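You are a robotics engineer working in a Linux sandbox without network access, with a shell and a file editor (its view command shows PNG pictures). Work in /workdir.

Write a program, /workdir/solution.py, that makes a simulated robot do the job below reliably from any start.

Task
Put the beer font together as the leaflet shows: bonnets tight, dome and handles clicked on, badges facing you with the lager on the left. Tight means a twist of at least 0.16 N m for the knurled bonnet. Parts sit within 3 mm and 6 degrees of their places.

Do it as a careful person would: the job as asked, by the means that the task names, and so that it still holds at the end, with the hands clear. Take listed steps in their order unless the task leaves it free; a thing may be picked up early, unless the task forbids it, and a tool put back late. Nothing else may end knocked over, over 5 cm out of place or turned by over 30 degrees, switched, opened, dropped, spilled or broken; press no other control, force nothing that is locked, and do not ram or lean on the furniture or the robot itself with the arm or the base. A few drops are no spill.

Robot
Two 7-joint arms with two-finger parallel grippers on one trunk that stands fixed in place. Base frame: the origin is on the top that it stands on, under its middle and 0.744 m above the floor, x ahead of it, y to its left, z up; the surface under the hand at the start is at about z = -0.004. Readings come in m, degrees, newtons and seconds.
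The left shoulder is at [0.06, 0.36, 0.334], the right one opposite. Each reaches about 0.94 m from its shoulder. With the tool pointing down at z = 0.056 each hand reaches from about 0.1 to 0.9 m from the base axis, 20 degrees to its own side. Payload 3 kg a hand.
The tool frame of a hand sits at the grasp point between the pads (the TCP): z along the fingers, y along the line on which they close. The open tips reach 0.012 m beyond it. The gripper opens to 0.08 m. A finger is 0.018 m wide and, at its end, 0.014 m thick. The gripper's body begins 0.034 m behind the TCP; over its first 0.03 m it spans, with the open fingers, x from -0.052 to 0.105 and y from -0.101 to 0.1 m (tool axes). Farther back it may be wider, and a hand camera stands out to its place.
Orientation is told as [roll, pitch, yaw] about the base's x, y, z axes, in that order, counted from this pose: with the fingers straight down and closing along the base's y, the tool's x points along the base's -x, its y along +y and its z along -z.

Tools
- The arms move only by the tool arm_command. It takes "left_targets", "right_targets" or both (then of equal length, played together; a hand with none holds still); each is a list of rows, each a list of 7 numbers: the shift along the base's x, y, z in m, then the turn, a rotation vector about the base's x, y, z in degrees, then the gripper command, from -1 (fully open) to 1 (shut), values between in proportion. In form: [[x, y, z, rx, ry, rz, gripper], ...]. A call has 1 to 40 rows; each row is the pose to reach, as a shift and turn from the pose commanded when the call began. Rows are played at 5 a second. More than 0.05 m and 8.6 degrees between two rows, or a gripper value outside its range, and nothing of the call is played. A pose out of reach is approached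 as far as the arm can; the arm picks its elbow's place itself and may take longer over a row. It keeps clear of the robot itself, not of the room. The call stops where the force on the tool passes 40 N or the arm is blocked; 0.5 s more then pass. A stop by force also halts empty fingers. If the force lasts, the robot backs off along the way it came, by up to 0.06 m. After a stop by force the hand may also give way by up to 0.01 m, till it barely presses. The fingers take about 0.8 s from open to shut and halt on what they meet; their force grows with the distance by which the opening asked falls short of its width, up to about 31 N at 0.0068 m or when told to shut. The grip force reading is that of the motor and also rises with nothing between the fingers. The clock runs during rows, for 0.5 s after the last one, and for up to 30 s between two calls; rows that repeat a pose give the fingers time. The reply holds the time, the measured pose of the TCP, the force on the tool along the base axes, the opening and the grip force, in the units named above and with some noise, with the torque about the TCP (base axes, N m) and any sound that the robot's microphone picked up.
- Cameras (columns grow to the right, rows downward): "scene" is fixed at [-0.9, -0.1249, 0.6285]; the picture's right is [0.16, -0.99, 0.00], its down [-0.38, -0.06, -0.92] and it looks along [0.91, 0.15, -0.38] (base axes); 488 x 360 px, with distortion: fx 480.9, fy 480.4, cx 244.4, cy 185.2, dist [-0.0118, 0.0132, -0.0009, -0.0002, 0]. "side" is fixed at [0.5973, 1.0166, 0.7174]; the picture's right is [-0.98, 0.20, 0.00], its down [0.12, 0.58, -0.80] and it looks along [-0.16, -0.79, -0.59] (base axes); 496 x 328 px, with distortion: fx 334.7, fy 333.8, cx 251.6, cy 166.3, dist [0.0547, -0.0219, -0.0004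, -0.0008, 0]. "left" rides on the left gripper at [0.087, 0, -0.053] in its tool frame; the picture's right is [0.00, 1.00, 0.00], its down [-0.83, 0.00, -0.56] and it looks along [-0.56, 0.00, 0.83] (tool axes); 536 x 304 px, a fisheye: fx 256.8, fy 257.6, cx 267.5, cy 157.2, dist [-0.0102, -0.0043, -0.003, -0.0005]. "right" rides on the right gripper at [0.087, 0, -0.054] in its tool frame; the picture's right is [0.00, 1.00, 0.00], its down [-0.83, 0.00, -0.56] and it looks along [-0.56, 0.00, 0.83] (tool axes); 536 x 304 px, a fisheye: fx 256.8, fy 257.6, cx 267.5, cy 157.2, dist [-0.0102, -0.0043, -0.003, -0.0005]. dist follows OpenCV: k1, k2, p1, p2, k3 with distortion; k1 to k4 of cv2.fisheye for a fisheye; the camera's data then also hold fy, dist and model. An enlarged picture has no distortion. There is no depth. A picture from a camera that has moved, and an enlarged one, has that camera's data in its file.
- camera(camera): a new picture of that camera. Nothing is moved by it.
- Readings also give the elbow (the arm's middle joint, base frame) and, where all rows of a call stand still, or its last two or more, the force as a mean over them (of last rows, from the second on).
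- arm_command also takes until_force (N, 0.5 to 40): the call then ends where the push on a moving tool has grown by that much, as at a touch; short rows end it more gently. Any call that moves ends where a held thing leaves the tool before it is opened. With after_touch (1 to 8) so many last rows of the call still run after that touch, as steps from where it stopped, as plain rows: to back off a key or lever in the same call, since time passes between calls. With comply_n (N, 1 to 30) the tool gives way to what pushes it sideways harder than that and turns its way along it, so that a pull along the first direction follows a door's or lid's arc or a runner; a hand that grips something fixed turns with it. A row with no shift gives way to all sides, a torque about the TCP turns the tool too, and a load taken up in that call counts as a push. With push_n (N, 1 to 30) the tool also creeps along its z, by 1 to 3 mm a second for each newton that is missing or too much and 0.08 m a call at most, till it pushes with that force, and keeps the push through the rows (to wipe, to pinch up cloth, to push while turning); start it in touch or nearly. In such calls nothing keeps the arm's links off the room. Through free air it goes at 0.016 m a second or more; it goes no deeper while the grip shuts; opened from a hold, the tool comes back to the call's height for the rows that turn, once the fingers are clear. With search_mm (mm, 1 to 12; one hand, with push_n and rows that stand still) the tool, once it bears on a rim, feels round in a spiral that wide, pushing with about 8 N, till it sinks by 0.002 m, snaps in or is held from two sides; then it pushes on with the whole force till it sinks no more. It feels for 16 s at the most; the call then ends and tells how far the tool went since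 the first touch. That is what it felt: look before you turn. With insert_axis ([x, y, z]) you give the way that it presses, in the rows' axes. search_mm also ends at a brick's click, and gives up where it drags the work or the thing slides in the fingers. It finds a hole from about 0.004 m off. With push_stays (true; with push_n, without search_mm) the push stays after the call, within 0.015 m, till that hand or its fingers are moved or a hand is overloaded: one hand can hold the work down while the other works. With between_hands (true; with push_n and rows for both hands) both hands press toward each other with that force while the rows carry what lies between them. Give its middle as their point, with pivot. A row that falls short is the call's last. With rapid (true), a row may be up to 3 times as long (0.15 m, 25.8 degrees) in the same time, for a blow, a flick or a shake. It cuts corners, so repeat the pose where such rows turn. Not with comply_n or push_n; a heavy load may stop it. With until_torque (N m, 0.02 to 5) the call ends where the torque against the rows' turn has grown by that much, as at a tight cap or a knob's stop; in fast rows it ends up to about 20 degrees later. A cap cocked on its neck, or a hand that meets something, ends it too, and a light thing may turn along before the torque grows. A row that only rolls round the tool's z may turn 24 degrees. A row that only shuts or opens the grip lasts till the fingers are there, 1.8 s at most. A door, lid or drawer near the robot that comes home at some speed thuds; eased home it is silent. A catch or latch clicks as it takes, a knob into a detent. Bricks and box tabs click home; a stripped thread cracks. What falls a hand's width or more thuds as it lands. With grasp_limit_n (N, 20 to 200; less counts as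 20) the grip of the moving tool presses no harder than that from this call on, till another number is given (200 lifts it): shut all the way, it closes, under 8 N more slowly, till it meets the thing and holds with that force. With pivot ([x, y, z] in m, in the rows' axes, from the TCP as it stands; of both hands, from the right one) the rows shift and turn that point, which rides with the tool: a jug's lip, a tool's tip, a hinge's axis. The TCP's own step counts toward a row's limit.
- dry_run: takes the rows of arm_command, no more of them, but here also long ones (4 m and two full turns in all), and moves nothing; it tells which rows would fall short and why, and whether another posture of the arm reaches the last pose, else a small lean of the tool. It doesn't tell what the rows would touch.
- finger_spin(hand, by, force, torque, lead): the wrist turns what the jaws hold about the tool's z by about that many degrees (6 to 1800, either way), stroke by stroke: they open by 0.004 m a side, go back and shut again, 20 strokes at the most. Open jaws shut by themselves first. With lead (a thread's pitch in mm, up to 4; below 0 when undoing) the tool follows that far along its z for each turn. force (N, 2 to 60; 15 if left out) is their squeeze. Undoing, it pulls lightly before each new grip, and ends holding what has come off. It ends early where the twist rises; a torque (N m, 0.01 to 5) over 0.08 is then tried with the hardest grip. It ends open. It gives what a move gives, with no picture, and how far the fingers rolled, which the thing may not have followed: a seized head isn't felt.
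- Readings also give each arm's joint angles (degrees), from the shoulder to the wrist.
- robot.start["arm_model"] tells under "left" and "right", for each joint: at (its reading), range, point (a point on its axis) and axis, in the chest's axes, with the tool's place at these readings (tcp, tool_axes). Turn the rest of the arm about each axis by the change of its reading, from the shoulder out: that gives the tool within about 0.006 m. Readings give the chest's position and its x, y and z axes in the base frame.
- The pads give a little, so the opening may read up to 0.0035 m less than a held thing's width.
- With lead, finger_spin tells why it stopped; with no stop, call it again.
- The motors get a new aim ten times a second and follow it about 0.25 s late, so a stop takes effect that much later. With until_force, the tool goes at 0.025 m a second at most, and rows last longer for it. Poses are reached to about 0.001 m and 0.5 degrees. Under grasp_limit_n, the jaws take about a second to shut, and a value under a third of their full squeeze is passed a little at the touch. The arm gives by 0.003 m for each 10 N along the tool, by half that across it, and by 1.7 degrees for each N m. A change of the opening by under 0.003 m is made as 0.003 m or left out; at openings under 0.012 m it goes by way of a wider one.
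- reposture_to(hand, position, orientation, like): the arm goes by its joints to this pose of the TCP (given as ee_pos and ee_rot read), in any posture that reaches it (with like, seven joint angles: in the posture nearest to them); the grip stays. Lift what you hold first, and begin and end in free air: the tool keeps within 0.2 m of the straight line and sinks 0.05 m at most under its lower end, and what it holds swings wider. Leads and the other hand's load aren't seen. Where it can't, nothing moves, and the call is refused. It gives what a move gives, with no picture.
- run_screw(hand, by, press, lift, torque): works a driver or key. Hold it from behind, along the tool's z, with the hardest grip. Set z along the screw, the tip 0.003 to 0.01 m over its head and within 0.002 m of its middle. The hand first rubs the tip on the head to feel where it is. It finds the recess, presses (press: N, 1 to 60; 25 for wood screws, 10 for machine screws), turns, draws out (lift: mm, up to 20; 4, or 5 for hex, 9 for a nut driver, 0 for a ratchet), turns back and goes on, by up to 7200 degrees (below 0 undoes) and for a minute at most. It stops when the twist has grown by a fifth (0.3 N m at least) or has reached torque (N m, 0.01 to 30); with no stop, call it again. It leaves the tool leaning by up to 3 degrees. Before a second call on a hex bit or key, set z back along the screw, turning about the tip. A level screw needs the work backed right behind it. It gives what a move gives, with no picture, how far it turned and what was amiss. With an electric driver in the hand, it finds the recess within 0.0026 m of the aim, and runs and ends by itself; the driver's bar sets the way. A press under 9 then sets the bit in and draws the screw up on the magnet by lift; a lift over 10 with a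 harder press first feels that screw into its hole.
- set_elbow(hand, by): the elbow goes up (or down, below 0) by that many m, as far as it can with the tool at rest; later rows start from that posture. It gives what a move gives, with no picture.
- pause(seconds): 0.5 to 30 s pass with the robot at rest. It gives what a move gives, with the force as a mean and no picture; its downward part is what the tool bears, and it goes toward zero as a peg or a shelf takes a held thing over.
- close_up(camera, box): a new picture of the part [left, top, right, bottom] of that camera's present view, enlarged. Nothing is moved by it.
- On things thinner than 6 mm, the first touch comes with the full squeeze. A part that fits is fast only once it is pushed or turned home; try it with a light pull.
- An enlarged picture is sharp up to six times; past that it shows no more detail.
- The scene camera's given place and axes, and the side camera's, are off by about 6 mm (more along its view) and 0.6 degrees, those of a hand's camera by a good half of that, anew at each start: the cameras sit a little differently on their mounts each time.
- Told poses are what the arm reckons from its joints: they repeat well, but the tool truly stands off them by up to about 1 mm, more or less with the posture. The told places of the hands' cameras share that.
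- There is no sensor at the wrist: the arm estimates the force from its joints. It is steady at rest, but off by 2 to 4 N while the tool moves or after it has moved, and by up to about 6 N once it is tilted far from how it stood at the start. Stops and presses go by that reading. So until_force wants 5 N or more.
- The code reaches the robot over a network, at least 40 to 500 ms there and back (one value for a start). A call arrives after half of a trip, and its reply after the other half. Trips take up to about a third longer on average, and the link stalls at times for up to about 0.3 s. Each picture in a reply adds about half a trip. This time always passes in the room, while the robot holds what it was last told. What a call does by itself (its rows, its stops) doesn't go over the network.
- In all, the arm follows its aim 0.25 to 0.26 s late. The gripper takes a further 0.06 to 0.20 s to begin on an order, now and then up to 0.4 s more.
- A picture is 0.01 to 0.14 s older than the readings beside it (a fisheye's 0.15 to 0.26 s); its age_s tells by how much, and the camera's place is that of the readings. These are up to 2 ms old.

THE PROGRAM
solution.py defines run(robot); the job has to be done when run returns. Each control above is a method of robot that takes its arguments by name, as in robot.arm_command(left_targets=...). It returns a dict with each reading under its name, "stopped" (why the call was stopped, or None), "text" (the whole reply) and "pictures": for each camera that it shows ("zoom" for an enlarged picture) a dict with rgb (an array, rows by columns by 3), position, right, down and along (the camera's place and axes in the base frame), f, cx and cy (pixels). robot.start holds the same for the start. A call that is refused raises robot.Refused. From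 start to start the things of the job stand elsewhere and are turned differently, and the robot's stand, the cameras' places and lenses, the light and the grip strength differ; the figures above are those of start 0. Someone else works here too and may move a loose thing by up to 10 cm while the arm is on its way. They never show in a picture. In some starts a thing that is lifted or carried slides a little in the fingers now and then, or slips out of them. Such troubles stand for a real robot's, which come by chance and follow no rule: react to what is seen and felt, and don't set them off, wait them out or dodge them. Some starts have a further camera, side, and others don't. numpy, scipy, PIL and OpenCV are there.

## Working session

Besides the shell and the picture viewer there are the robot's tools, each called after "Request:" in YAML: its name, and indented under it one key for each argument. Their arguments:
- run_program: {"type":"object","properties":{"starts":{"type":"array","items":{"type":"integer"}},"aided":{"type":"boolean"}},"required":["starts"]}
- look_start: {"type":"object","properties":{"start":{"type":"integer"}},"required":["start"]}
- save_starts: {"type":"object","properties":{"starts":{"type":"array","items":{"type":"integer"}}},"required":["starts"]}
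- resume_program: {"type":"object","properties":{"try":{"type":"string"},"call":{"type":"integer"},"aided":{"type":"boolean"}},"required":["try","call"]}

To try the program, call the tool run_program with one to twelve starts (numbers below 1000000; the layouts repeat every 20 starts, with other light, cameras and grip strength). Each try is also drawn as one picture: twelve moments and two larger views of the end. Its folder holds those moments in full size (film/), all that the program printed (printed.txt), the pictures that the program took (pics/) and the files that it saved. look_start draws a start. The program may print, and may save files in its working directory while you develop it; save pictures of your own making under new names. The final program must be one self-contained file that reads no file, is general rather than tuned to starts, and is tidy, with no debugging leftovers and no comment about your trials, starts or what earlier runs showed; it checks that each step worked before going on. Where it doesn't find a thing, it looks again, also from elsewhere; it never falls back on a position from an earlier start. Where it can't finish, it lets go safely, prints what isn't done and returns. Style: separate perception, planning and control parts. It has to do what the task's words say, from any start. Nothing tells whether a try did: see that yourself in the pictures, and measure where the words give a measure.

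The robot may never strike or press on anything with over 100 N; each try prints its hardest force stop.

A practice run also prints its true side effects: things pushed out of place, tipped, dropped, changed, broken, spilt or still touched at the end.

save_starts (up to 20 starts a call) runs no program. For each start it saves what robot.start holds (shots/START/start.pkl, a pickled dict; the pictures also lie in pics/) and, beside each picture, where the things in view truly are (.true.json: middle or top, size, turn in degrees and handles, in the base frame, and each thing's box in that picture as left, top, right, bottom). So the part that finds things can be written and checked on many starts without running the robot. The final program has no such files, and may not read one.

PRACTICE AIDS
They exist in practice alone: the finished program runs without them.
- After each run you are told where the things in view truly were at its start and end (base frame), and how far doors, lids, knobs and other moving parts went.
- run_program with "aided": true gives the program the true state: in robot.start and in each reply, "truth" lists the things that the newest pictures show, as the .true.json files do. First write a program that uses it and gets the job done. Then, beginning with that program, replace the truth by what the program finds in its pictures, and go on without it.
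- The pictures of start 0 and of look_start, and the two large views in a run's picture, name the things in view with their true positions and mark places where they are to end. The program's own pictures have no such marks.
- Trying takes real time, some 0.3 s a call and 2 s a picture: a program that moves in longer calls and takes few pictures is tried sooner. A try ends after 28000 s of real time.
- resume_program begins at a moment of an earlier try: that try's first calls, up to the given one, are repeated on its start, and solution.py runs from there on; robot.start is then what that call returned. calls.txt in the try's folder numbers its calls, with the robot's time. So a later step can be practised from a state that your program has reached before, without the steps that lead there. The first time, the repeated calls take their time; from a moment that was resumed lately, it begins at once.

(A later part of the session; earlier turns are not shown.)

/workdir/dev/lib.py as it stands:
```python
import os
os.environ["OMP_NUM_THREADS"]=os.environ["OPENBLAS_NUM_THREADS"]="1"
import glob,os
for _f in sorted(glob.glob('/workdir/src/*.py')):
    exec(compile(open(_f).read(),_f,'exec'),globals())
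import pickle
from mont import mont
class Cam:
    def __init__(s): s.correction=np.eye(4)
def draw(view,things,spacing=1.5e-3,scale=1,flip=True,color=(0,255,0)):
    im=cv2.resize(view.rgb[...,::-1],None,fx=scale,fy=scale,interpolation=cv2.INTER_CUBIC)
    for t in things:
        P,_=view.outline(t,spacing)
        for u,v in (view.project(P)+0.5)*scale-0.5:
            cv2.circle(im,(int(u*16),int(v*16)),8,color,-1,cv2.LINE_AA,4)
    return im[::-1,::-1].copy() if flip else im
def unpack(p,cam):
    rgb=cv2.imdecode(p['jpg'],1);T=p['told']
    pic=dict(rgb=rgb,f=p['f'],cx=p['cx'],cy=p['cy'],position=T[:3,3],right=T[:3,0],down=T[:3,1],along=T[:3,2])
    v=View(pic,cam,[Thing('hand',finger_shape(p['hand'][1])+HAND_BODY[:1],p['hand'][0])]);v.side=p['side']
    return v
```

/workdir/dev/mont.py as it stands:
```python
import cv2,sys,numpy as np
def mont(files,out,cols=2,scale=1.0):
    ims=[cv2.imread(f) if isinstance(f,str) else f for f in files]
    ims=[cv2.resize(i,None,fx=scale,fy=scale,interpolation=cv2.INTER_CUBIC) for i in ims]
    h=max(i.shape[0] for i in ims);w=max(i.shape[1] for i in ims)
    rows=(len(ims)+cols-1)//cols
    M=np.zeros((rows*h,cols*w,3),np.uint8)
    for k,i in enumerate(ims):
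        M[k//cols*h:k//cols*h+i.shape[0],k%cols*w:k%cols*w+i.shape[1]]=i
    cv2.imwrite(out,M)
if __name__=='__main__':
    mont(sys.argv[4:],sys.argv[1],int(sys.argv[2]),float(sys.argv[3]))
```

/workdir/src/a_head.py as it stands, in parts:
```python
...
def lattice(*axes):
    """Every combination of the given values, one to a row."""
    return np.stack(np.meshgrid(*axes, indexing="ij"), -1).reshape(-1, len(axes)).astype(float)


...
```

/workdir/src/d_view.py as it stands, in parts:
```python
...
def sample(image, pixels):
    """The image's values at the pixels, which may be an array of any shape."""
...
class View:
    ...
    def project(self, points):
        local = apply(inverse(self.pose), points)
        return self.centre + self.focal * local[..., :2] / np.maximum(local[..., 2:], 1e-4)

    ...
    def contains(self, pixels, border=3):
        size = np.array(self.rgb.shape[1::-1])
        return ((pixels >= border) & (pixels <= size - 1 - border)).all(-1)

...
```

View /workdir/v/a.png

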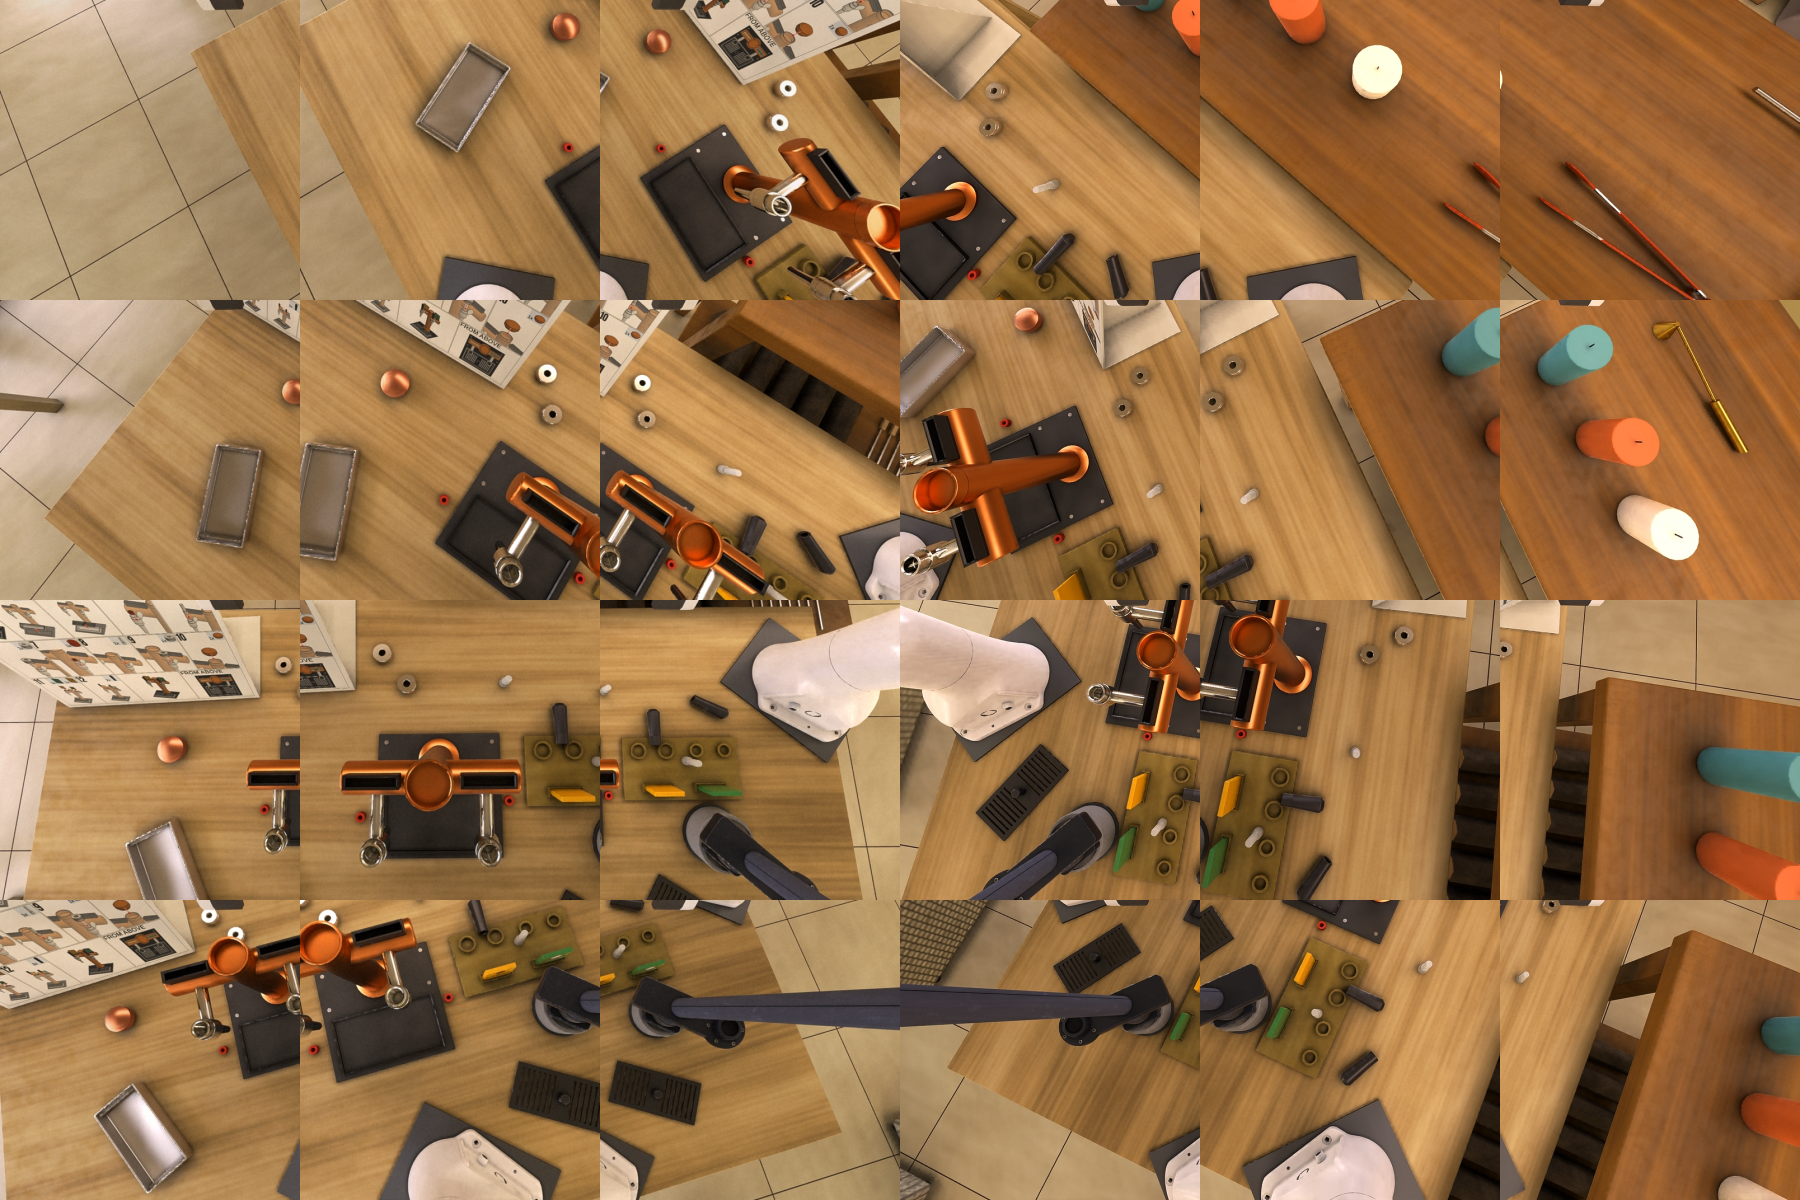

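View /workdir/start0/pics/000_side.png

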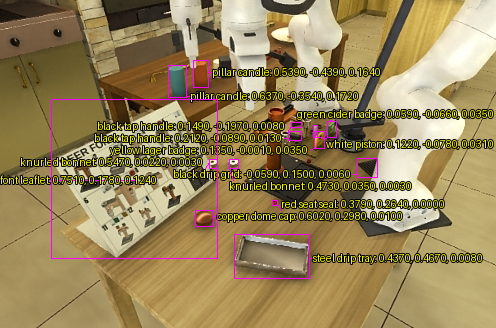

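Request:
run_program:
  starts: [1,2,3,4,5,6,7,8,9,10]

```text
start 1: the program ran to its end; ended at 64 s after 55 calls; force stops 0; side effects: none; picture: runs/008_start1/film.png
truly, at the start (base frame, m): steel drip tray middle [0.173, 0.13, 0.008], turned 39.0 degrees; black drip grid middle [0.141, -0.191, 0.006], turned -77.0 degrees; red seat seal middle [0.315, -0.163, 0.0], turned -138.0 degrees; white piston middle [0.244, -0.33, 0.021], turned -67.0 degrees; yellow lager badge middle [0.339, -0.252, 0.035], turned -89.0 degrees; red seat seal middle [0.35, 0.136, 0.0], turned 55.0 degrees; white piston middle [0.38, -0.288, 0.031], turned 22.0 degrees; green cider badge middle [0.341, -0.354, 0.035], turned -89.0 degrees; knurled bonnet middle [0.397, 0.141, 0.003], turned -150.0 degrees; black tap handle middle [0.444, -0.155, 0.008], turned 123.0 degrees; knurled bonnet middle [0.426, 0.213, 0.003], turned -95.0 degrees; black tap handle middle [0.496, -0.315, 0.008], turned -77.0 degrees; copper dome cap middle [0.246, 0.325, 0.01], turned -54.0 degrees; font leaflet middle [0.587, 0.245, 0.133], turned -94.0 degrees; pillar candle middle [0.933, -0.093, 0.169], turned 91.0 degrees
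truly, at the end (base frame, m): steel drip tray middle [0.173, 0.13, 0.008], turned 39.0 degrees; black drip grid middle [0.141, -0.191, 0.006], turned -77.0 degrees; red seat seal middle [0.315, -0.163, 0.0], turned -138.0 degrees; white piston middle [0.244, -0.33, 0.021], turned -67.0 degrees; yellow lager badge middle [0.339, -0.252, 0.035], turned -89.0 degrees; red seat seal middle [0.35, 0.136, 0.0], turned 55.0 degrees; white piston middle [0.38, -0.288, 0.031], turned 22.0 degrees; green cider badge middle [0.341, -0.354, 0.035], turned -89.0 degrees; knurled bonnet middle [0.397, 0.141, 0.003], turned -150.0 degrees; black tap handle middle [0.444, -0.155, 0.008], turned 123.0 degrees; knurled bonnet middle [0.426, 0.213, 0.003], turned -95.0 degrees; black tap handle middle [0.496, -0.315, 0.008], turned -77.0 degrees; copper dome cap middle [0.246, 0.325, 0.01], turned -54.0 degrees

start 2: the program ran to its end; ended at 59 s after 55 calls; force stops 0; side effects: none; picture: runs/008_start2/film.png
truly, at the start (base frame, m): steel drip tray middle [0.254, 0.193, 0.006], turned 29.0 degrees; black drip grid middle [0.077, -0.166, 0.004], turned -147.0 degrees; red seat seal middle [0.249, -0.138, -0.002], turned -51.0 degrees; white piston middle [0.494, -0.423, 0.02], turned -18.0 degrees; yellow lager badge middle [0.332, -0.225, 0.035], turned -97.0 degrees; red seat seal middle [0.151, -0.051, -0.002], turned 80.0 degrees; white piston middle [0.38, -0.462, 0.02], turned -117.0 degrees; green cider badge middle [0.319, -0.331, 0.035], turned -97.0 degrees; knurled bonnet middle [0.407, 0.155, 0.002], turned 32.0 degrees; black tap handle middle [0.381, -0.204, 0.017], turned 97.0 degrees; knurled bonnet middle [0.416, 0.246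, 0.002], turned 171.0 degrees; black tap handle middle [0.458, -0.262, 0.011], turned -56.0 degrees; copper dome cap middle [0.395, 0.364, 0.009], turned -143.0 degrees; font leaflet middle [0.623, 0.321, 0.125], turned -98.0 degrees
truly, at the end (base frame, m): steel drip tray middle [0.254, 0.193, 0.006], turned 29.0 degrees; black drip grid middle [0.077, -0.166, 0.004], turned -147.0 degrees; red seat seal middle [0.249, -0.138, -0.002], turned -51.0 degrees; white piston middle [0.494, -0.423, 0.02], turned -18.0 degrees; yellow lager badge middle [0.332, -0.225, 0.035], turned -97.0 degrees; red seat seal middle [0.151, -0.051, -0.002], turned 80.0 degrees; white piston middle [0.38, -0.462, 0.02], turned -117.0 degrees; green cider badge middle [0.319, -0.331, 0.035], turned -97.0 degrees; knurled bonnet middle [0.407, 0.155, 0.002], turned 32.0 degrees; black tap handle middle [0.381, -0.204, 0.017], turned 97.0 degrees; knurled bonnet middle [0.416, 0.246, 0.002], turned 171.0 degrees; black tap handle middle [0.458, -0.262, 0.011], turned -56.0 degrees; copper dome cap middle [0.395, 0.364, 0.009], turned -143.0 degrees

start 3: the program ran to its end; ended at 53 s after 55 calls; force stops 0; side effects: none; picture: runs/008_start3/film.png
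truly, at the start (base frame, m): steel drip tray middle [0.407, 0.444, 0.007], turned -85.0 degrees; black drip grid middle [0.208, -0.219, 0.004], turned 64.0 degrees; red seat seal middle [0.513, 0.38, -0.001], turned -108.0 degrees; white piston middle [0.542, -0.129, 0.02], turned -25.0 degrees; yellow lager badge middle [0.347, -0.077, 0.035], turned -94.0 degrees; red seat seal middle [0.169, 0.443, -0.001], turned -108.0 degrees; white piston middle [0.474, -0.277, 0.02], turned 170.0 degrees; green cider badge middle [0.339, -0.183, 0.035], turned -94.0 degrees; knurled bonnet middle [0.56, 0.106, 0.002], turned 68.0 degrees; black tap handle middle [0.497, -0.031, 0.006], turned -48.0 degrees; knurled bonnet middle [0.407, 0.289, 0.002], turned 44.0 degrees; black tap handle middle [0.469, -0.14, 0.012], turned -63.0 degrees; copper dome cap middle [0.298, 0.295, 0.009], turned -71.0 degrees; font leaflet middle [0.654, 0.486, 0.126], turned -94.0 degrees
truly, at the end (base frame, m): steel drip tray middle [0.407, 0.444, 0.007], turned -85.0 degrees; black drip grid middle [0.208, -0.219, 0.004], turned 64.0 degrees; red seat seal middle [0.513, 0.38, -0.001], turned -108.0 degrees; white piston middle [0.542, -0.129, 0.02], turned -25.0 degrees; yellow lager badge middle [0.347, -0.077, 0.035], turned -94.0 degrees; red seat seal middle [0.169, 0.443, -0.001], turned -108.0 degrees; white piston middle [0.474, -0.277, 0.02], turned 170.0 degrees; green cider badge middle [0.339, -0.183, 0.035], turned -94.0 degrees; knurled bonnet middle [0.56, 0.106, 0.002], turned 68.0 degrees; black tap handle middle [0.497, -0.031, 0.006], turned -48.0 degrees; knurled bonnet middle [0.407, 0.289, 0.002], turned 44.0 degrees; black tap handle middle [0.469, -0.14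, 0.012], turned -63.0 degrees; copper dome cap middle [0.298, 0.295, 0.009], turned -71.0 degrees

start 4: the program ran to its end; ended at 63 s after 55 calls; force stops 0; side effects: none; picture: runs/008_start4/film.png
truly, at the start (base frame, m): steel drip tray middle [0.144, 0.19, 0.001], turned 92.0 degrees; black drip grid middle [0.157, -0.225, -0.001], turned 0.0 degrees; red seat seal middle [0.137, 0.005, -0.006], turned 86.0 degrees; white piston middle [0.513, -0.027, 0.014], turned -157.0 degrees; yellow lager badge middle [0.303, -0.187, 0.027], turned -96.0 degrees; red seat seal middle [0.341, 0.299, -0.006], turned 44.0 degrees; white piston middle [0.445, -0.032, 0.014], turned -147.0 degrees; green cider badge middle [0.294, -0.28, 0.027], turned -96.0 degrees; knurled bonnet middle [0.534, 0.025, -0.003], turned 91.0 degrees; black tap handle middle [0.256, 0.018, 0.007], turned -3.0 degrees; knurled bonnet middle [0.402, 0.328, -0.003], turned -90.0 degrees; black tap handle middle [0.432, -0.183, 0.001], turned -20.0 degrees; copper dome cap middle [0.388, 0.214, 0.003], turned -32.0 degrees; pillar candle middle [0.908, -0.093, 0.162], turned 84.0 degrees; pillar candle middle [0.895, -0.223, 0.152], turned 84.0 degrees; font leaflet middle [0.627, 0.302, 0.123], turned -99.0 degrees
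truly, at the end (base frame, m): steel drip tray middle [0.144, 0.19, 0.001], turned 92.0 degrees; black drip grid middle [0.157, -0.225, -0.001], turned 0.0 degrees; red seat seal middle [0.137, 0.005, -0.006], turned 86.0 degrees; white piston middle [0.513, -0.027, 0.014], turned -157.0 degrees; yellow lager badge middle [0.303, -0.187, 0.027], turned -96.0 degrees; red seat seal middle [0.341, 0.299, -0.006], turned 44.0 degrees; white piston middle [0.445, -0.032, 0.014], turned -147.0 degrees; green cider badge middle [0.294, -0.28, 0.027], turned -96.0 degrees; knurled bonnet middle [0.534, 0.025, -0.003], turned 91.0 degrees; black tap handle middle [0.256, 0.018, 0.007], turned -3.0 degrees; knurled bonnet middle [0.402, 0.328, -0.003], turned -90.0 degrees; black tap handle middle [0.432, -0.183, 0.001], turned -20.0 degrees; copper dome cap middle [0.388, 0.214, 0.003], turned -32.0 degrees

start 5: the program ran to its end; ended at 64 s after 55 calls; force stops 0; side effects: none; picture: runs/008_start5/film.png
truly, at the start (base frame, m): steel drip tray middle [0.244, 0.148, 0.005], turned -85.0 degrees; black drip grid middle [0.229, -0.409, 0.003], turned 143.0 degrees; red seat seal middle [0.391, 0.085, -0.002], turned -41.0 degrees; white piston middle [0.33, -0.285, 0.001], turned 100.0 degrees; yellow lager badge middle [0.394, -0.336, 0.033], turned -84.0 degrees; red seat seal middle [0.194, -0.057, -0.002], turned -9.0 degrees; white piston middle [0.277, -0.282, 0.001], turned -26.0 degrees; green cider badge middle [0.405, -0.436, 0.033], turned -84.0 degrees; knurled bonnet middle [0.553, -0.028, 0.001], turned -158.0 degrees; black tap handle middle [0.549, -0.291, 0.005], turned -16.0 degrees; knurled bonnet middle [0.383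, 0.176, 0.001], turned 132.0 degrees; black tap handle middle [0.566, -0.374, 0.005], turned 26.0 degrees; copper dome cap middle [0.37, 0.272, 0.007], turned 86.0 degrees; font leaflet middle [0.585, 0.237, 0.124], turned -89.0 degrees; pillar candle middle [0.969, -0.12, 0.172], turned 96.0 degrees
truly, at the end (base frame, m): steel drip tray middle [0.244, 0.148, 0.005], turned -85.0 degrees; black drip grid middle [0.229, -0.409, 0.003], turned 143.0 degrees; red seat seal middle [0.391, 0.085, -0.002], turned -41.0 degrees; white piston middle [0.33, -0.285, 0.001], turned 100.0 degrees; yellow lager badge middle [0.394, -0.336, 0.033], turned -84.0 degrees; red seat seal middle [0.194, -0.057, -0.002], turned -9.0 degrees; white piston middle [0.277, -0.282, 0.001], turned -26.0 degrees; green cider badge middle [0.405, -0.436, 0.033], turned -84.0 degrees; knurled bonnet middle [0.553, -0.028, 0.001], turned -158.0 degrees; black tap handle middle [0.549, -0.291, 0.005], turned -16.0 degrees; knurled bonnet middle [0.383, 0.176, 0.001], turned 132.0 degrees; black tap handle middle [0.566, -0.374, 0.005], turned 26.0 degrees; copper dome cap middle [0.37, 0.272, 0.007], turned 86.0 degrees

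start 6: the program ran to its end; ended at 53 s after 55 calls; force stops 0; side effects: none; picture: runs/008_start6/film.png
truly, at the start (base frame, m): steel drip tray middle [0.405, 0.386, 0.009], turned 101.0 degrees; black drip grid middle [-0.071, 0.127, 0.007], turned -151.0 degrees; red seat seal middle [0.196, 0.314, 0.001], turned -131.0 degrees; white piston middle [0.165, 0.119, 0.029], turned -141.0 degrees; yellow lager badge middle [0.133, -0.005, 0.038], turned -142.0 degrees; red seat seal middle [0.61, 0.204, 0.001], turned 152.0 degrees; white piston middle [0.159, 0.061, 0.023], turned 151.0 degrees; green cider badge middle [0.05, -0.07, 0.038], turned -142.0 degrees; knurled bonnet middle [0.501, 0.009, 0.004], turned -70.0 degrees; black tap handle middle [0.272, -0.112, 0.008], turned 179.0 degrees; knurled bonnet middle [0.486, 0.239, 0.004], turned -68.0 degrees; black tap handle middle [0.182, -0.198, 0.008], turned 119.0 degrees; copper dome cap middle [0.632, 0.294, 0.011], turned 83.0 degrees
truly, at the end (base frame, m): steel drip tray middle [0.405, 0.386, 0.009], turned 101.0 degrees; black drip grid middle [-0.071, 0.127, 0.007], turned -151.0 degrees; red seat seal middle [0.196, 0.314, 0.001], turned -131.0 degrees; white piston middle [0.165, 0.119, 0.029], turned -141.0 degrees; yellow lager badge middle [0.133, -0.005, 0.038], turned -142.0 degrees; red seat seal middle [0.61, 0.204, 0.001], turned 152.0 degrees; white piston middle [0.159, 0.061, 0.023], turned 151.0 degrees; green cider badge middle [0.05, -0.07, 0.038], turned -142.0 degrees; knurled bonnet middle [0.501, 0.009, 0.004], turned -70.0 degrees; black tap handle middle [0.272, -0.112, 0.008], turned 179.0 degrees; knurled bonnet middle [0.486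, 0.239, 0.004], turned -68.0 degrees; black tap handle middle [0.182, -0.198, 0.008], turned 119.0 degrees; copper dome cap middle [0.632, 0.294, 0.011], turned 83.0 degrees

start 7: the program ran to its end; ended at 61 s after 55 calls; force stops 0; side effects: none; picture: runs/008_start7/film.png
truly, at the start (base frame, m): steel drip tray middle [0.484, 0.402, 0.011], turned -180.0 degrees; black drip grid middle [-0.127, 0.113, 0.009], turned -157.0 degrees; red seat seal middle [0.145, 0.257, 0.003], turned -25.0 degrees; white piston middle [0.277, -0.212, 0.025], turned -170.0 degrees; yellow lager badge middle [0.08, -0.059, 0.04], turned -130.0 degrees; red seat seal middle [0.086, 0.24, 0.003], turned -125.0 degrees; white piston middle [0.139, -0.215, 0.006], turned -127.0 degrees; green cider badge middle [0.013, -0.14, 0.04], turned -130.0 degrees; knurled bonnet middle [0.335, 0.312, 0.007], turned -75.0 degrees; black tap handle middle [0.262, -0.183, 0.011], turned -53.0 degrees; knurled bonnet middle [0.406, 0.188, 0.007], turned -84.0 degrees; black tap handle middle [0.162, -0.131, 0.019], turned -84.0 degrees; copper dome cap middle [0.279, 0.416, 0.013], turned -23.0 degrees; pillar candle middle [0.632, -0.331, 0.17], turned 50.0 degrees; font leaflet middle [0.641, 0.178, 0.126], turned -130.0 degrees; pillar candle middle [0.548, -0.431, 0.162], turned 50.0 degrees
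truly, at the end (base frame, m): steel drip tray middle [0.484, 0.402, 0.011], turned -180.0 degrees; black drip grid middle [-0.127, 0.113, 0.009], turned -157.0 degrees; red seat seal middle [0.145, 0.257, 0.003], turned -25.0 degrees; white piston middle [0.277, -0.212, 0.025], turned -170.0 degrees; yellow lager badge middle [0.08, -0.059, 0.04], turned -130.0 degrees; red seat seal middle [0.086, 0.24, 0.003], turned -125.0 degrees; white piston middle [0.139, -0.215, 0.006], turned -127.0 degrees; green cider badge middle [0.013, -0.14, 0.04], turned -130.0 degrees; knurled bonnet middle [0.335, 0.312, 0.007], turned -75.0 degrees; black tap handle middle [0.262, -0.183, 0.011], turned -53.0 degrees; knurled bonnet middle [0.406, 0.188, 0.007], turned -84.0 degrees; black tap handle middle [0.162, -0.131, 0.019], turned -84.0 degrees; copper dome cap middle [0.279, 0.416, 0.013], turned -23.0 degrees

start 8: the program ran to its end; ended at 59 s after 55 calls; force stops 0; side effects: none; picture: runs/008_start8/film.png
truly, at the start (base frame, m): steel drip tray middle [0.143, 0.115, 0.009], turned -13.0 degrees; black drip grid middle [0.214, -0.406, 0.007], turned -164.0 degrees; red seat seal middle [0.244, -0.087, 0.002], turned -150.0 degrees; white piston middle [0.527, -0.195, 0.021], turned 54.0 degrees; yellow lager badge middle [0.395, -0.289, 0.034], turned -84.0 degrees; red seat seal middle [0.116, -0.065, 0.002], turned -79.0 degrees; white piston middle [0.584, -0.353, 0.021], turned 52.0 degrees; green cider badge middle [0.405, -0.382, 0.034], turned -84.0 degrees; knurled bonnet middle [0.282, 0.113, 0.005], turned 166.0 degrees; black tap handle middle [0.507, -0.145, 0.008], turned 105.0 degrees; knurled bonnet middle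 [0.426, 0.201, 0.005], turned -112.0 degrees; black tap handle middle [0.54, -0.246, 0.008], turned 22.0 degrees; copper dome cap middle [0.316, 0.273, 0.011], turned 99.0 degrees; font leaflet middle [0.591, 0.333, 0.125], turned -84.0 degrees
truly, at the end (base frame, m): steel drip tray middle [0.143, 0.115, 0.009], turned -13.0 degrees; black drip grid middle [0.214, -0.406, 0.007], turned -164.0 degrees; red seat seal middle [0.244, -0.087, 0.002], turned -150.0 degrees; white piston middle [0.527, -0.195, 0.021], turned 54.0 degrees; yellow lager badge middle [0.395, -0.289, 0.034], turned -84.0 degrees; red seat seal middle [0.116, -0.065, 0.002], turned -79.0 degrees; white piston middle [0.584, -0.353, 0.021], turned 52.0 degrees; green cider badge middle [0.405, -0.382, 0.034], turned -84.0 degrees; knurled bonnet middle [0.282, 0.113, 0.005], turned 166.0 degrees; black tap handle middle [0.507, -0.145, 0.008], turned 105.0 degrees; knurled bonnet middle [0.426, 0.201, 0.005], turned -112.0 degrees; black tap handle middle [0.54, -0.246, 0.008], turned 22.0 degrees; copper dome cap middle [0.316, 0.273, 0.011], turned 99.0 degrees

start 9: the program ran to its end; ended at 57 s after 55 calls; force stops 0; side effects: none; picture: runs/008_start9/film.png
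truly, at the start (base frame, m): steel drip tray middle [0.086, 0.193, 0.006], turned -3.0 degrees; black drip grid middle [0.111, -0.199, 0.004], turned 139.0 degrees; red seat seal middle [0.148, -0.035, -0.001], turned 24.0 degrees; white piston middle [0.517, -0.125, 0.018], turned 33.0 degrees; yellow lager badge middle [0.356, -0.247, 0.031], turned -86.0 degrees; red seat seal middle [0.179, 0.02, -0.001], turned 49.0 degrees; white piston middle [0.329, -0.527, 0.018], turned -123.0 degrees; green cider badge middle [0.363, -0.341, 0.031], turned -86.0 degrees; knurled bonnet middle [0.521, 0.076, 0.002], turned 95.0 degrees; black tap handle middle [0.494, -0.197, 0.006], turned -81.0 degrees; knurled bonnet middle [0.397, 0.176, 0.002], turned -92.0 degrees; black tap handle middle [0.423, -0.261, 0.038], turned -86.0 degrees; copper dome cap middle [0.295, 0.166, 0.008], turned -128.0 degrees; font leaflet middle [0.565, 0.367, 0.118], turned -87.0 degrees
truly, at the end (base frame, m): steel drip tray middle [0.086, 0.193, 0.006], turned -3.0 degrees; black drip grid middle [0.111, -0.199, 0.004], turned 139.0 degrees; white piston middle [0.517, -0.125, 0.018], turned 33.0 degrees; yellow lager badge middle [0.356, -0.247, 0.031], turned -86.0 degrees; red seat seal middle [0.179, 0.02, -0.001], turned 49.0 degrees; white piston middle [0.329, -0.527, 0.018], turned -123.0 degrees; green cider badge middle [0.363, -0.341, 0.031], turned -86.0 degrees; knurled bonnet middle [0.521, 0.076, 0.002], turned 95.0 degrees; black tap handle middle [0.494, -0.197, 0.006], turned -81.0 degrees; knurled bonnet middle [0.397, 0.176, 0.002], turned -92.0 degrees; black tap handle middle [0.423, -0.261, 0.038], turned -86.0 degrees; copper dome cap middle [0.295,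 0.166, 0.008], turned -128.0 degrees

start 10: the program ran to its end; ended at 67 s after 55 calls; force stops 0; side effects: none; picture: runs/008_start10/film.png
truly, at the start (base frame, m): steel drip tray middle [0.099, 0.172, 0.01], turned -13.0 degrees; black drip grid middle [0.218, -0.286, 0.008], turned -90.0 degrees; red seat seal middle [0.321, 0.148, 0.003], turned -73.0 degrees; white piston middle [0.577, -0.146, 0.024], turned 44.0 degrees; yellow lager badge middle [0.371, -0.199, 0.039], turned -87.0 degrees; red seat seal middle [0.235, 0.016, 0.003], turned -92.0 degrees; white piston middle [0.345, -0.036, 0.012], turned -5.0 degrees; green cider badge middle [0.377, -0.304, 0.039], turned -87.0 degrees; knurled bonnet middle [0.479, 0.156, 0.006], turned 179.0 degrees; black tap handle middle [0.382, -0.089, 0.016], turned 133.0 degrees; knurled bonnet middle [0.404, 0.264, 0.006], turned -17.0 degrees; black tap handle middle [0.46, -0.111, 0.01], turned -104.0 degrees; copper dome cap middle [0.237, 0.375, 0.013], turned 12.0 degrees; font leaflet middle [0.609, 0.307, 0.125], turned -86.0 degrees
truly, at the end (base frame, m): steel drip tray middle [0.099, 0.172, 0.01], turned -13.0 degrees; black drip grid middle [0.218, -0.286, 0.008], turned -90.0 degrees; red seat seal middle [0.321, 0.148, 0.003], turned -73.0 degrees; white piston middle [0.577, -0.146, 0.024], turned 44.0 degrees; yellow lager badge middle [0.371, -0.199, 0.039], turned -87.0 degrees; red seat seal middle [0.235, 0.016, 0.003], turned -92.0 degrees; white piston middle [0.345, -0.036, 0.012], turned -5.0 degrees; green cider badge middle [0.377, -0.304, 0.039], turned -87.0 degrees; knurled bonnet middle [0.479, 0.156, 0.006], turned 179.0 degrees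; black tap handle middle [0.382, -0.089, 0.016], turned 133.0 degrees; knurled bonnet middle [0.404, 0.264, 0.006], turned -17.0 degrees; black tap handle middle [0.46, -0.111, 0.01], turned -104.0 degrees; copper dome cap middle [0.237, 0.375, 0.013], turned 12.0 degrees
```

```bash
cd /workdir/dev && cat m3.py | cut -c1-260; cat e4.py | cut -c1-220; cat > t7.py <<'EOF'
from lib import *
def load(s):
    f=sorted(glob.glob(f'/workdir/runs/*_start{s}/survey.pkl'))[-1]
    D=pickle.load(open(f,'rb'));cams={'left':Cam(),'right':Cam()}
    V=[];F=[]
    for t,k,p in D:
        v=unpack(p,cams[p['side']]);v.k=k
        (V if t=='s' else F).append(v)
    return V,F,cams
if __name__=='__main__':
  ims=[]
  for s in range(1,11):
    V,F,c=load(s)
    xs=np.arange(0.72,-0.22,-0.0025);ys=np.arange(0.6,-0.6,-0.0025)
    P=lattice(xs,ys,[0.002]).reshape(len(xs),len(ys),3)
    L=[]
    for v in V:
        px=v.project(P);im=sample(v.rgb,px).astype(np.float32);im[~v.contains(px)]=np.nan;L.append(im)
    ims.append(np.nan_to_num(np.nanmedian(L,0)).astype(np.uint8)[...,::-1])
  mont(ims,'../v/a.png',4)
EOF
python3 t7.py 2>/dev/null
```

```text
from m1 import *
import m2
np.set_printoptions(suppress=True,linewidth=150,precision=2)
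dims,pose,corr,G=pickle.load(open('m2.pkl','rb'));s=0.168/0.18
cam=Cam();cam.correction=corr
F=Thing('font',m2.font(dims),pose,s)
def at(i,x,y,z): return F.drawn(View(m2.D[i],cam).at_height(np.array([535-x,535-y]),F.point(0,0,z)[2]))
for z in(5,11): print('frame',z,at(31,1126-1072,73,z),at(31,1503-1072,73,z),at(31,1140-1072,63,z),at(23,603-536,446,z),at(23,990-536,448,z),at(7,176,490,z))
print('slot inner',at(29,888-536,777-536,220),at(29,950-536,777-536,220),at(29,901-536,1006-536,220),at(29,941-536,1006-536,220))
# finger
for i in range(36,42):
    d=m2.D[i];v=View(d,cam);T=shift(d['ee_pos']);T[:3,:3]=Rotation.from_euler('xyz',d['ee_rot'],degrees=True).as_matrix()@np.diag([-1,1,-1])
    print(i,d['width'],d['f'],(inverse(T)@v.pose)[:3,3]*1e3)
    if i==38:
        M=inverse(T)@v.pose
        for x,y in[(1205,675),(1297,908),(1455,911),(1382,679),(1440,893)]:
            r=inverse(T)[:3,:3]@v.rays(np.array([535-(x-1072),535-(y-536)]));print((M[:3,3]+r*(0.0088-M[0,3])/r[0])*1e3)
D=pickle.load(open('d1.pkl','rb'));ims=[]
def part(name,build,dims,pose,idx,cam,sig,free=None):
    V=[View(D[i],cam) for i in idx]
    th=Thing(name,build(dims),pose,s)
    th,_=measure(build,dims,th,V,[0]*len(V),[(6e-3,1e-3,1e-5)]*3+[(3e-3,1e-3,1e-5)]*2+[(1.5e-3,2,1e-5)]*3+[(0.7e-3,2,1e-5)]*3,free or dims,sig,[1e-4]*6,1e-3,False)
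    print('   axis',th.axis)
    ims.append(draw(V[-1],[th],1e-3,.75))
part('handle',lambda d:[Lathe([(d['r0'],0),(d['r0'],d['z1']),(d['r2'],d['z2']),(d['r3'],d['z3']),(d['r4'],d['z4'])])],dict(r0=10.5,z1=18,r2=13,z2=62,r3=11.5,z3=68,r4=7,z4=72),shift(0.54,-0.246,0.009)@turn('z',210)@turn('y',87)@shift(0,0,-0.036*s),[54,55],cam,[
part('piston',lambda d:[Lathe([(d['r0'],0),(d['r0'],d['z1']),(d['r2'],d['z1']),(d['r2'],d['z3']),(d['r4'],d['z4'])],rings=[(d['r4'],d['z4']),(d['r0'],d['z1'])])],dict(r0=8,z1=15,r2=6,z3=48.5,r4=5,z4=50),shift(0.584,-0.353,-0.002),[56,57],cam,[.01,.01,1e-6,1e-7
part('badge',lambda d:[Block((-d['t'],d['t']),(-d['w'],d['w']),(14,d['h']),rim=True)],dict(t=4,w=26,h=58),shift(0.405,-0.382,0.007)@turn('z',6),[58,59],cam,[.01,.01,1e-6,.02,1e-2,.1,1e-7])
cl=Cam()
part('dome',lambda d:[Lathe([(20,0),(20,8),(d['r'],d['z0']),(d['r'],d['z1']),(16,24),(0,28)],rings=[(d['r'],d['z1'])])],dict(r=26,z0=8.01,z1=17),shift(0.316,0.273,-0.002),[61,62],cl,[.01,.01,1e-6,1e-7,1e-7,1e-7,1e-7])
part('bonnet',lambda d:[Lathe([(d['r'],0),(d['r'],d['z0']),(d['r1'],d['z0']),(d['r1'],d['z1'])],rings=[(d['r1'],d['z1']),(d['ri'],d['z1'])])],dict(r=17,z0=9,r1=16.5,z1=15,ri=7),shift(0.426,0.201,-0.002),[63],cl,[.01,.01,1e-6,1e-7,1e-7,1e-7,1e-7])
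part('tray',lambda d:[Block((-d['t'],d['t']),(-d['w'],d['w']),(0,d['h']),rim=True)],dict(t=45,w=90,h=24),shift(0.143,0.115,-0.002)@turn('z',77),[65,66],cl,[.01,.01,1e-6,1e-7,1e-7,.1,1e-7])
mont(ims,'../v/b.png',3)
import time,re
def run(robot):
    L=Arm(robot,'left');A=Arm(robot,'right')
    D=[]
    def Z(arm,pt,rad,tag):
        z=zoom(robot,arm,pt,rad);z['tag']=tag;D.append(z)
    def B(arm,box,tag):
        z=robot.close_up(camera=arm.side,box=box)['pictures']['zoom'];z['tag']=tag;z['side']=arm.side
        for k in('ee_pos','ee_rot','width','joint angles'): z[k]=arm.last[arm.side+'_'+k]
        D.append(z)
    def rep(arm,p,rot,like=None):
        t=time.time();t0=arm.last['time']
        try:
            o=robot.reposture_to(hand=arm.side,position=p,orientation=rot,**({'like':like} if like else {}))
            arm.sync(o);print('rep',p,rot,'->',o[arm.side+'_ee_pos'],o[arm.side+'_ee_rot'],o[arm.side+'_joint angles'],o['stopped'],'sim',o['time'],'real',round(time.time()-t,1))
        except robot.Refused as e: print('refused',p,rot,e,round(time.time()-t,1))
    def dry(arm,ways):
        rows=[[*map(float,np.array(p)-arm.p),*map(float,Rot.from_matrix(R@arm.R.T).as_rotvec(degrees=True)),-1] for p,R in ways]
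        t=time.time();o=robot.dry_run(**{arm.side+'_targets':rows})
        print('dry',[list(p) for p,R in ways[-2:]],np.round(Rot.from_matrix(ways[-1][1]).as_euler('xyz',degrees=True)),o['text'][28:150],round(time.time()-t,1))
    F=lambda x,y,z: np.array([0.42,-0.061,0])+Rz(6.2)@np.array([x,y,z])
    rep(L,[0.12,0.74,0.48],[0,0,80],[-80,-25,0,130,0,70,0])
    rep(A,[0.40,-0.2,0.45],[0,0,20],[25,-25,0,130,0,70,0])
    for z in(0.02,0.15,0.3,0.45):
        for yaw in(0,90):
            dry(A,[((0.3,0,z),Rz(yaw)),((-0.1,0,z),Rz(yaw))])
    for z in(0.02,0.2,0.4):
        for R in(Rz(0),Rz(90),Rz(179),Ry(25),Rz(179)@Ry(-25)):
            dry(A,[((0.5,-0.36,z),R),((0.1,-0.36,z),R)])
    rep(A,[-0.13,-0.13,0.40],[0,0,130])
    rep(A,[0.40,-0.2,0.45],[0,0,20],[25,-25,0,130,0,70,0])
    for yaw,pitch,dist in [(6,20,0.5),(6,0,0.26),(96,0,0.26),(186,0,0.26),(96,-25,0.45),(96,-25,0.28),(96,50,0.40),(96,30,0.27),(-60,0,0.26)]:
        p,R=look_pose(F(-0.04,0,0.12),dist,yaw,pitch)
        A.go([A.p[0],A.p[1],max(A.p[2],0.33)])
        A.go([p[0],p[1],max(p[2],0.33)],R)
        o=A.go(p,R,hold=2)
        Z(A,F(-0.04,0,0.1),0.16,'font')
        Z(A,F(-0.03,-0.045,0.19),0.06,'topR')
        Z(A,F(-0.03,0.045,0.19),0.06,'topL')
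        Z(A,F(-0.068,-0.056,0.18),0.03,'tap')
    A.go([0.3,-0.5,0.3],Rz(0));A.go([0.36,-0.53,0.06],Rz(0)@Ry(15))
    for w in(0.08,0.05,0.02):
        A.go(w=w,hold=6)
        for s in(1,-1):
            Z(A,A.p+A.R@np.array([-0.006,s*(w/2+0.006),-0.003]),0.014,'f')
    pickle.dump(D,open('d2.pkl','wb'))
    A.go([0.36,-0.53,0.03],Rz(0),w=0,hold=4)
    for p in([0.36,-0.53,0.03],F(-0.13,0,0.035),F(0,0,0.25),F(-0.068,-0.056+0.01,0.23)):
        if p[2]==0.035: continue
        if p[2]>0.1: A.go([A.p[0],A.p[1],0.3]);A.go([p[0],p[1],0.3])
        o=A.go(p,hold=3);f0=o['right_force']
        o=A.go(A.p-[0,0,0.04],step=0.002,until_force=6);print('touch',o['right_ee_pos'],o['right_force'],f0,o['right_width'],o['right_gripper_force'])
    A.go(A.p+[0,0,0.1])
```

View /workdir/v/a.png

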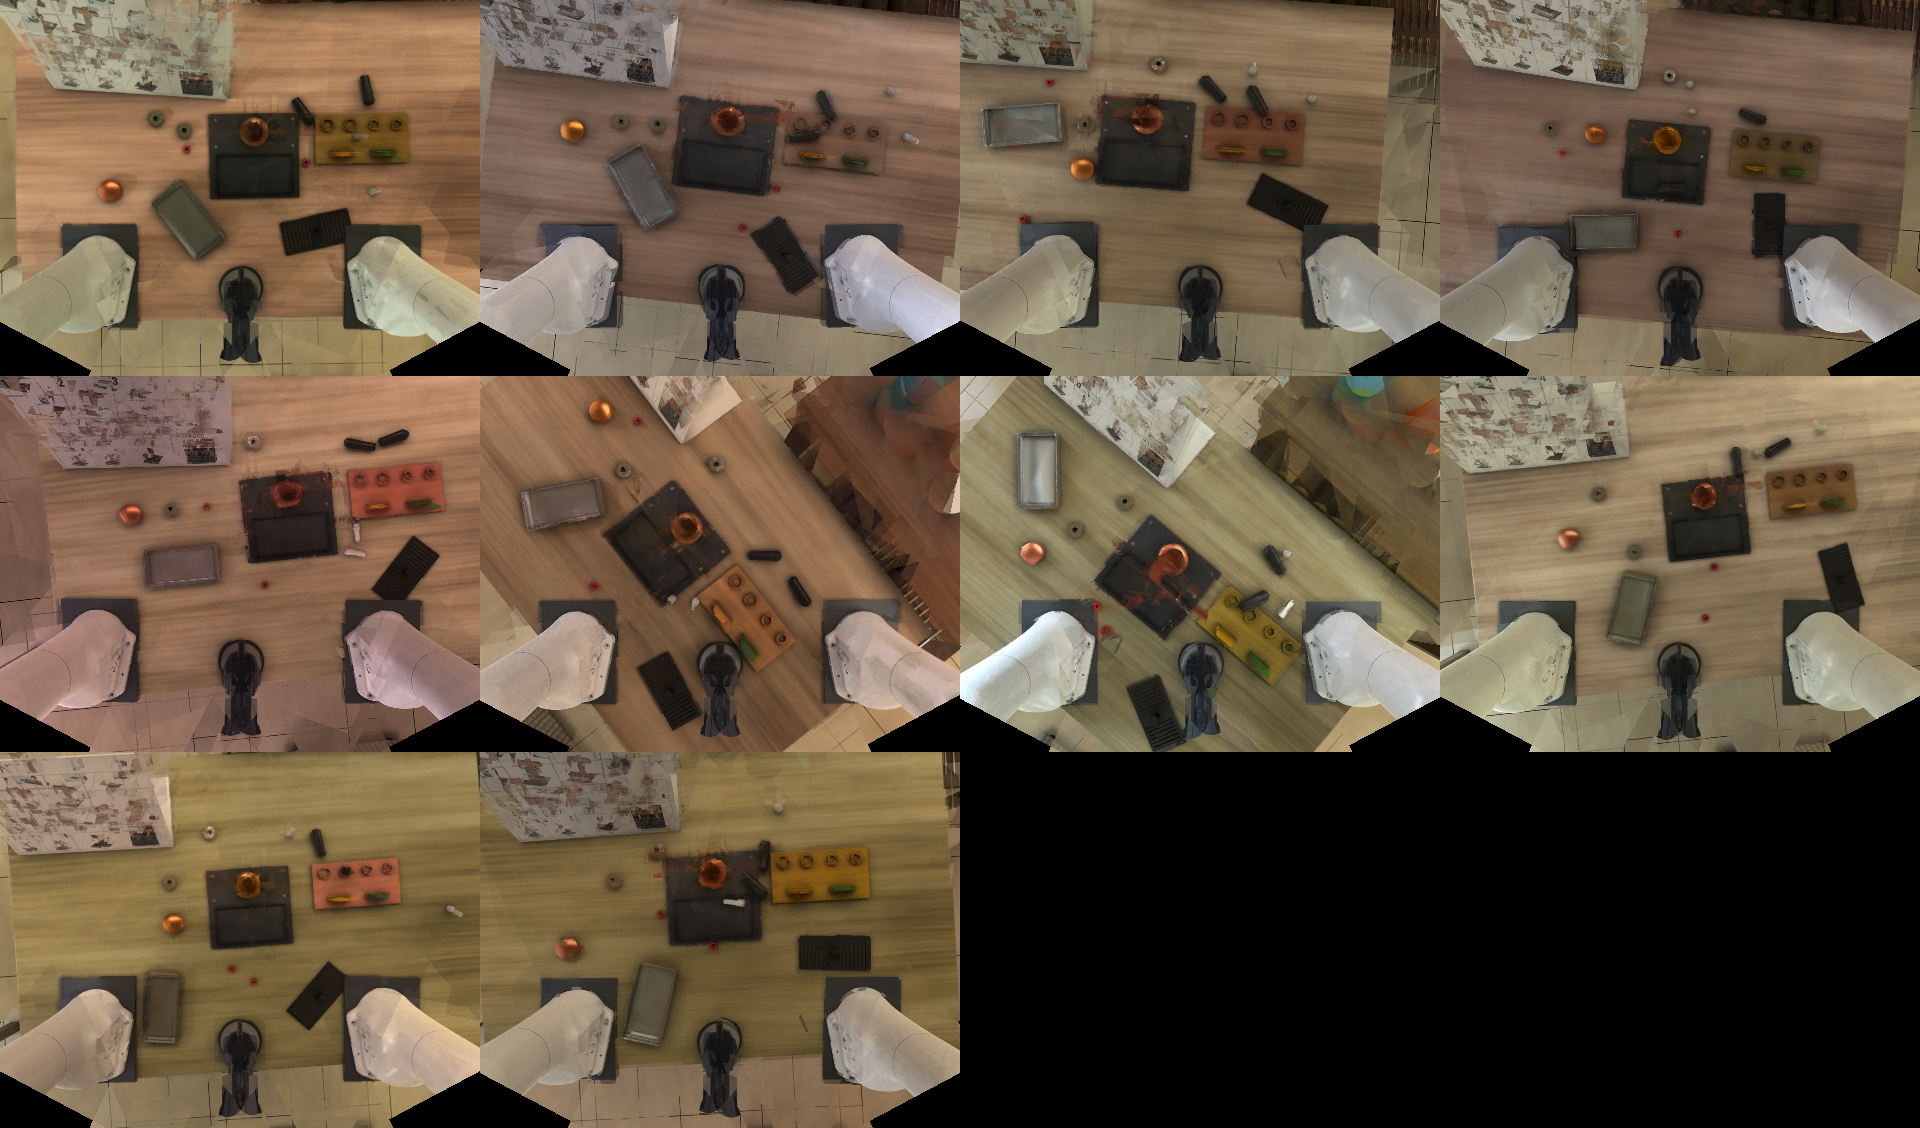

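```bash
cd /workdir/dev && cat > t8.py <<'EOF'
from lib import *
D=pickle.load(open('d1.pkl','rb'));print(len(D),[(i,d.get('tag')) for i,d in enumerate(D) if i>=54])
mont([D[i]['rgb'][::-1,::-1,::-1] for i in range(54,len(D))],'../v/a.png',6,0.6)
EOF
python3 t8.py
```

```text
71 [(54, 'handle'), (55, 'handle'), (56, 'piston'), (57, 'piston'), (58, 'badge'), (59, 'badge'), (60, 'rack'), (61, 'dome'), (62, 'dome'), (63, 'bonnet'), (64, 'bonnet'), (65, 'tray'), (66, 'tray'), (67, 'hand'), (68, 'hand'), (69, 'hand'), (70, 'hand')]
```

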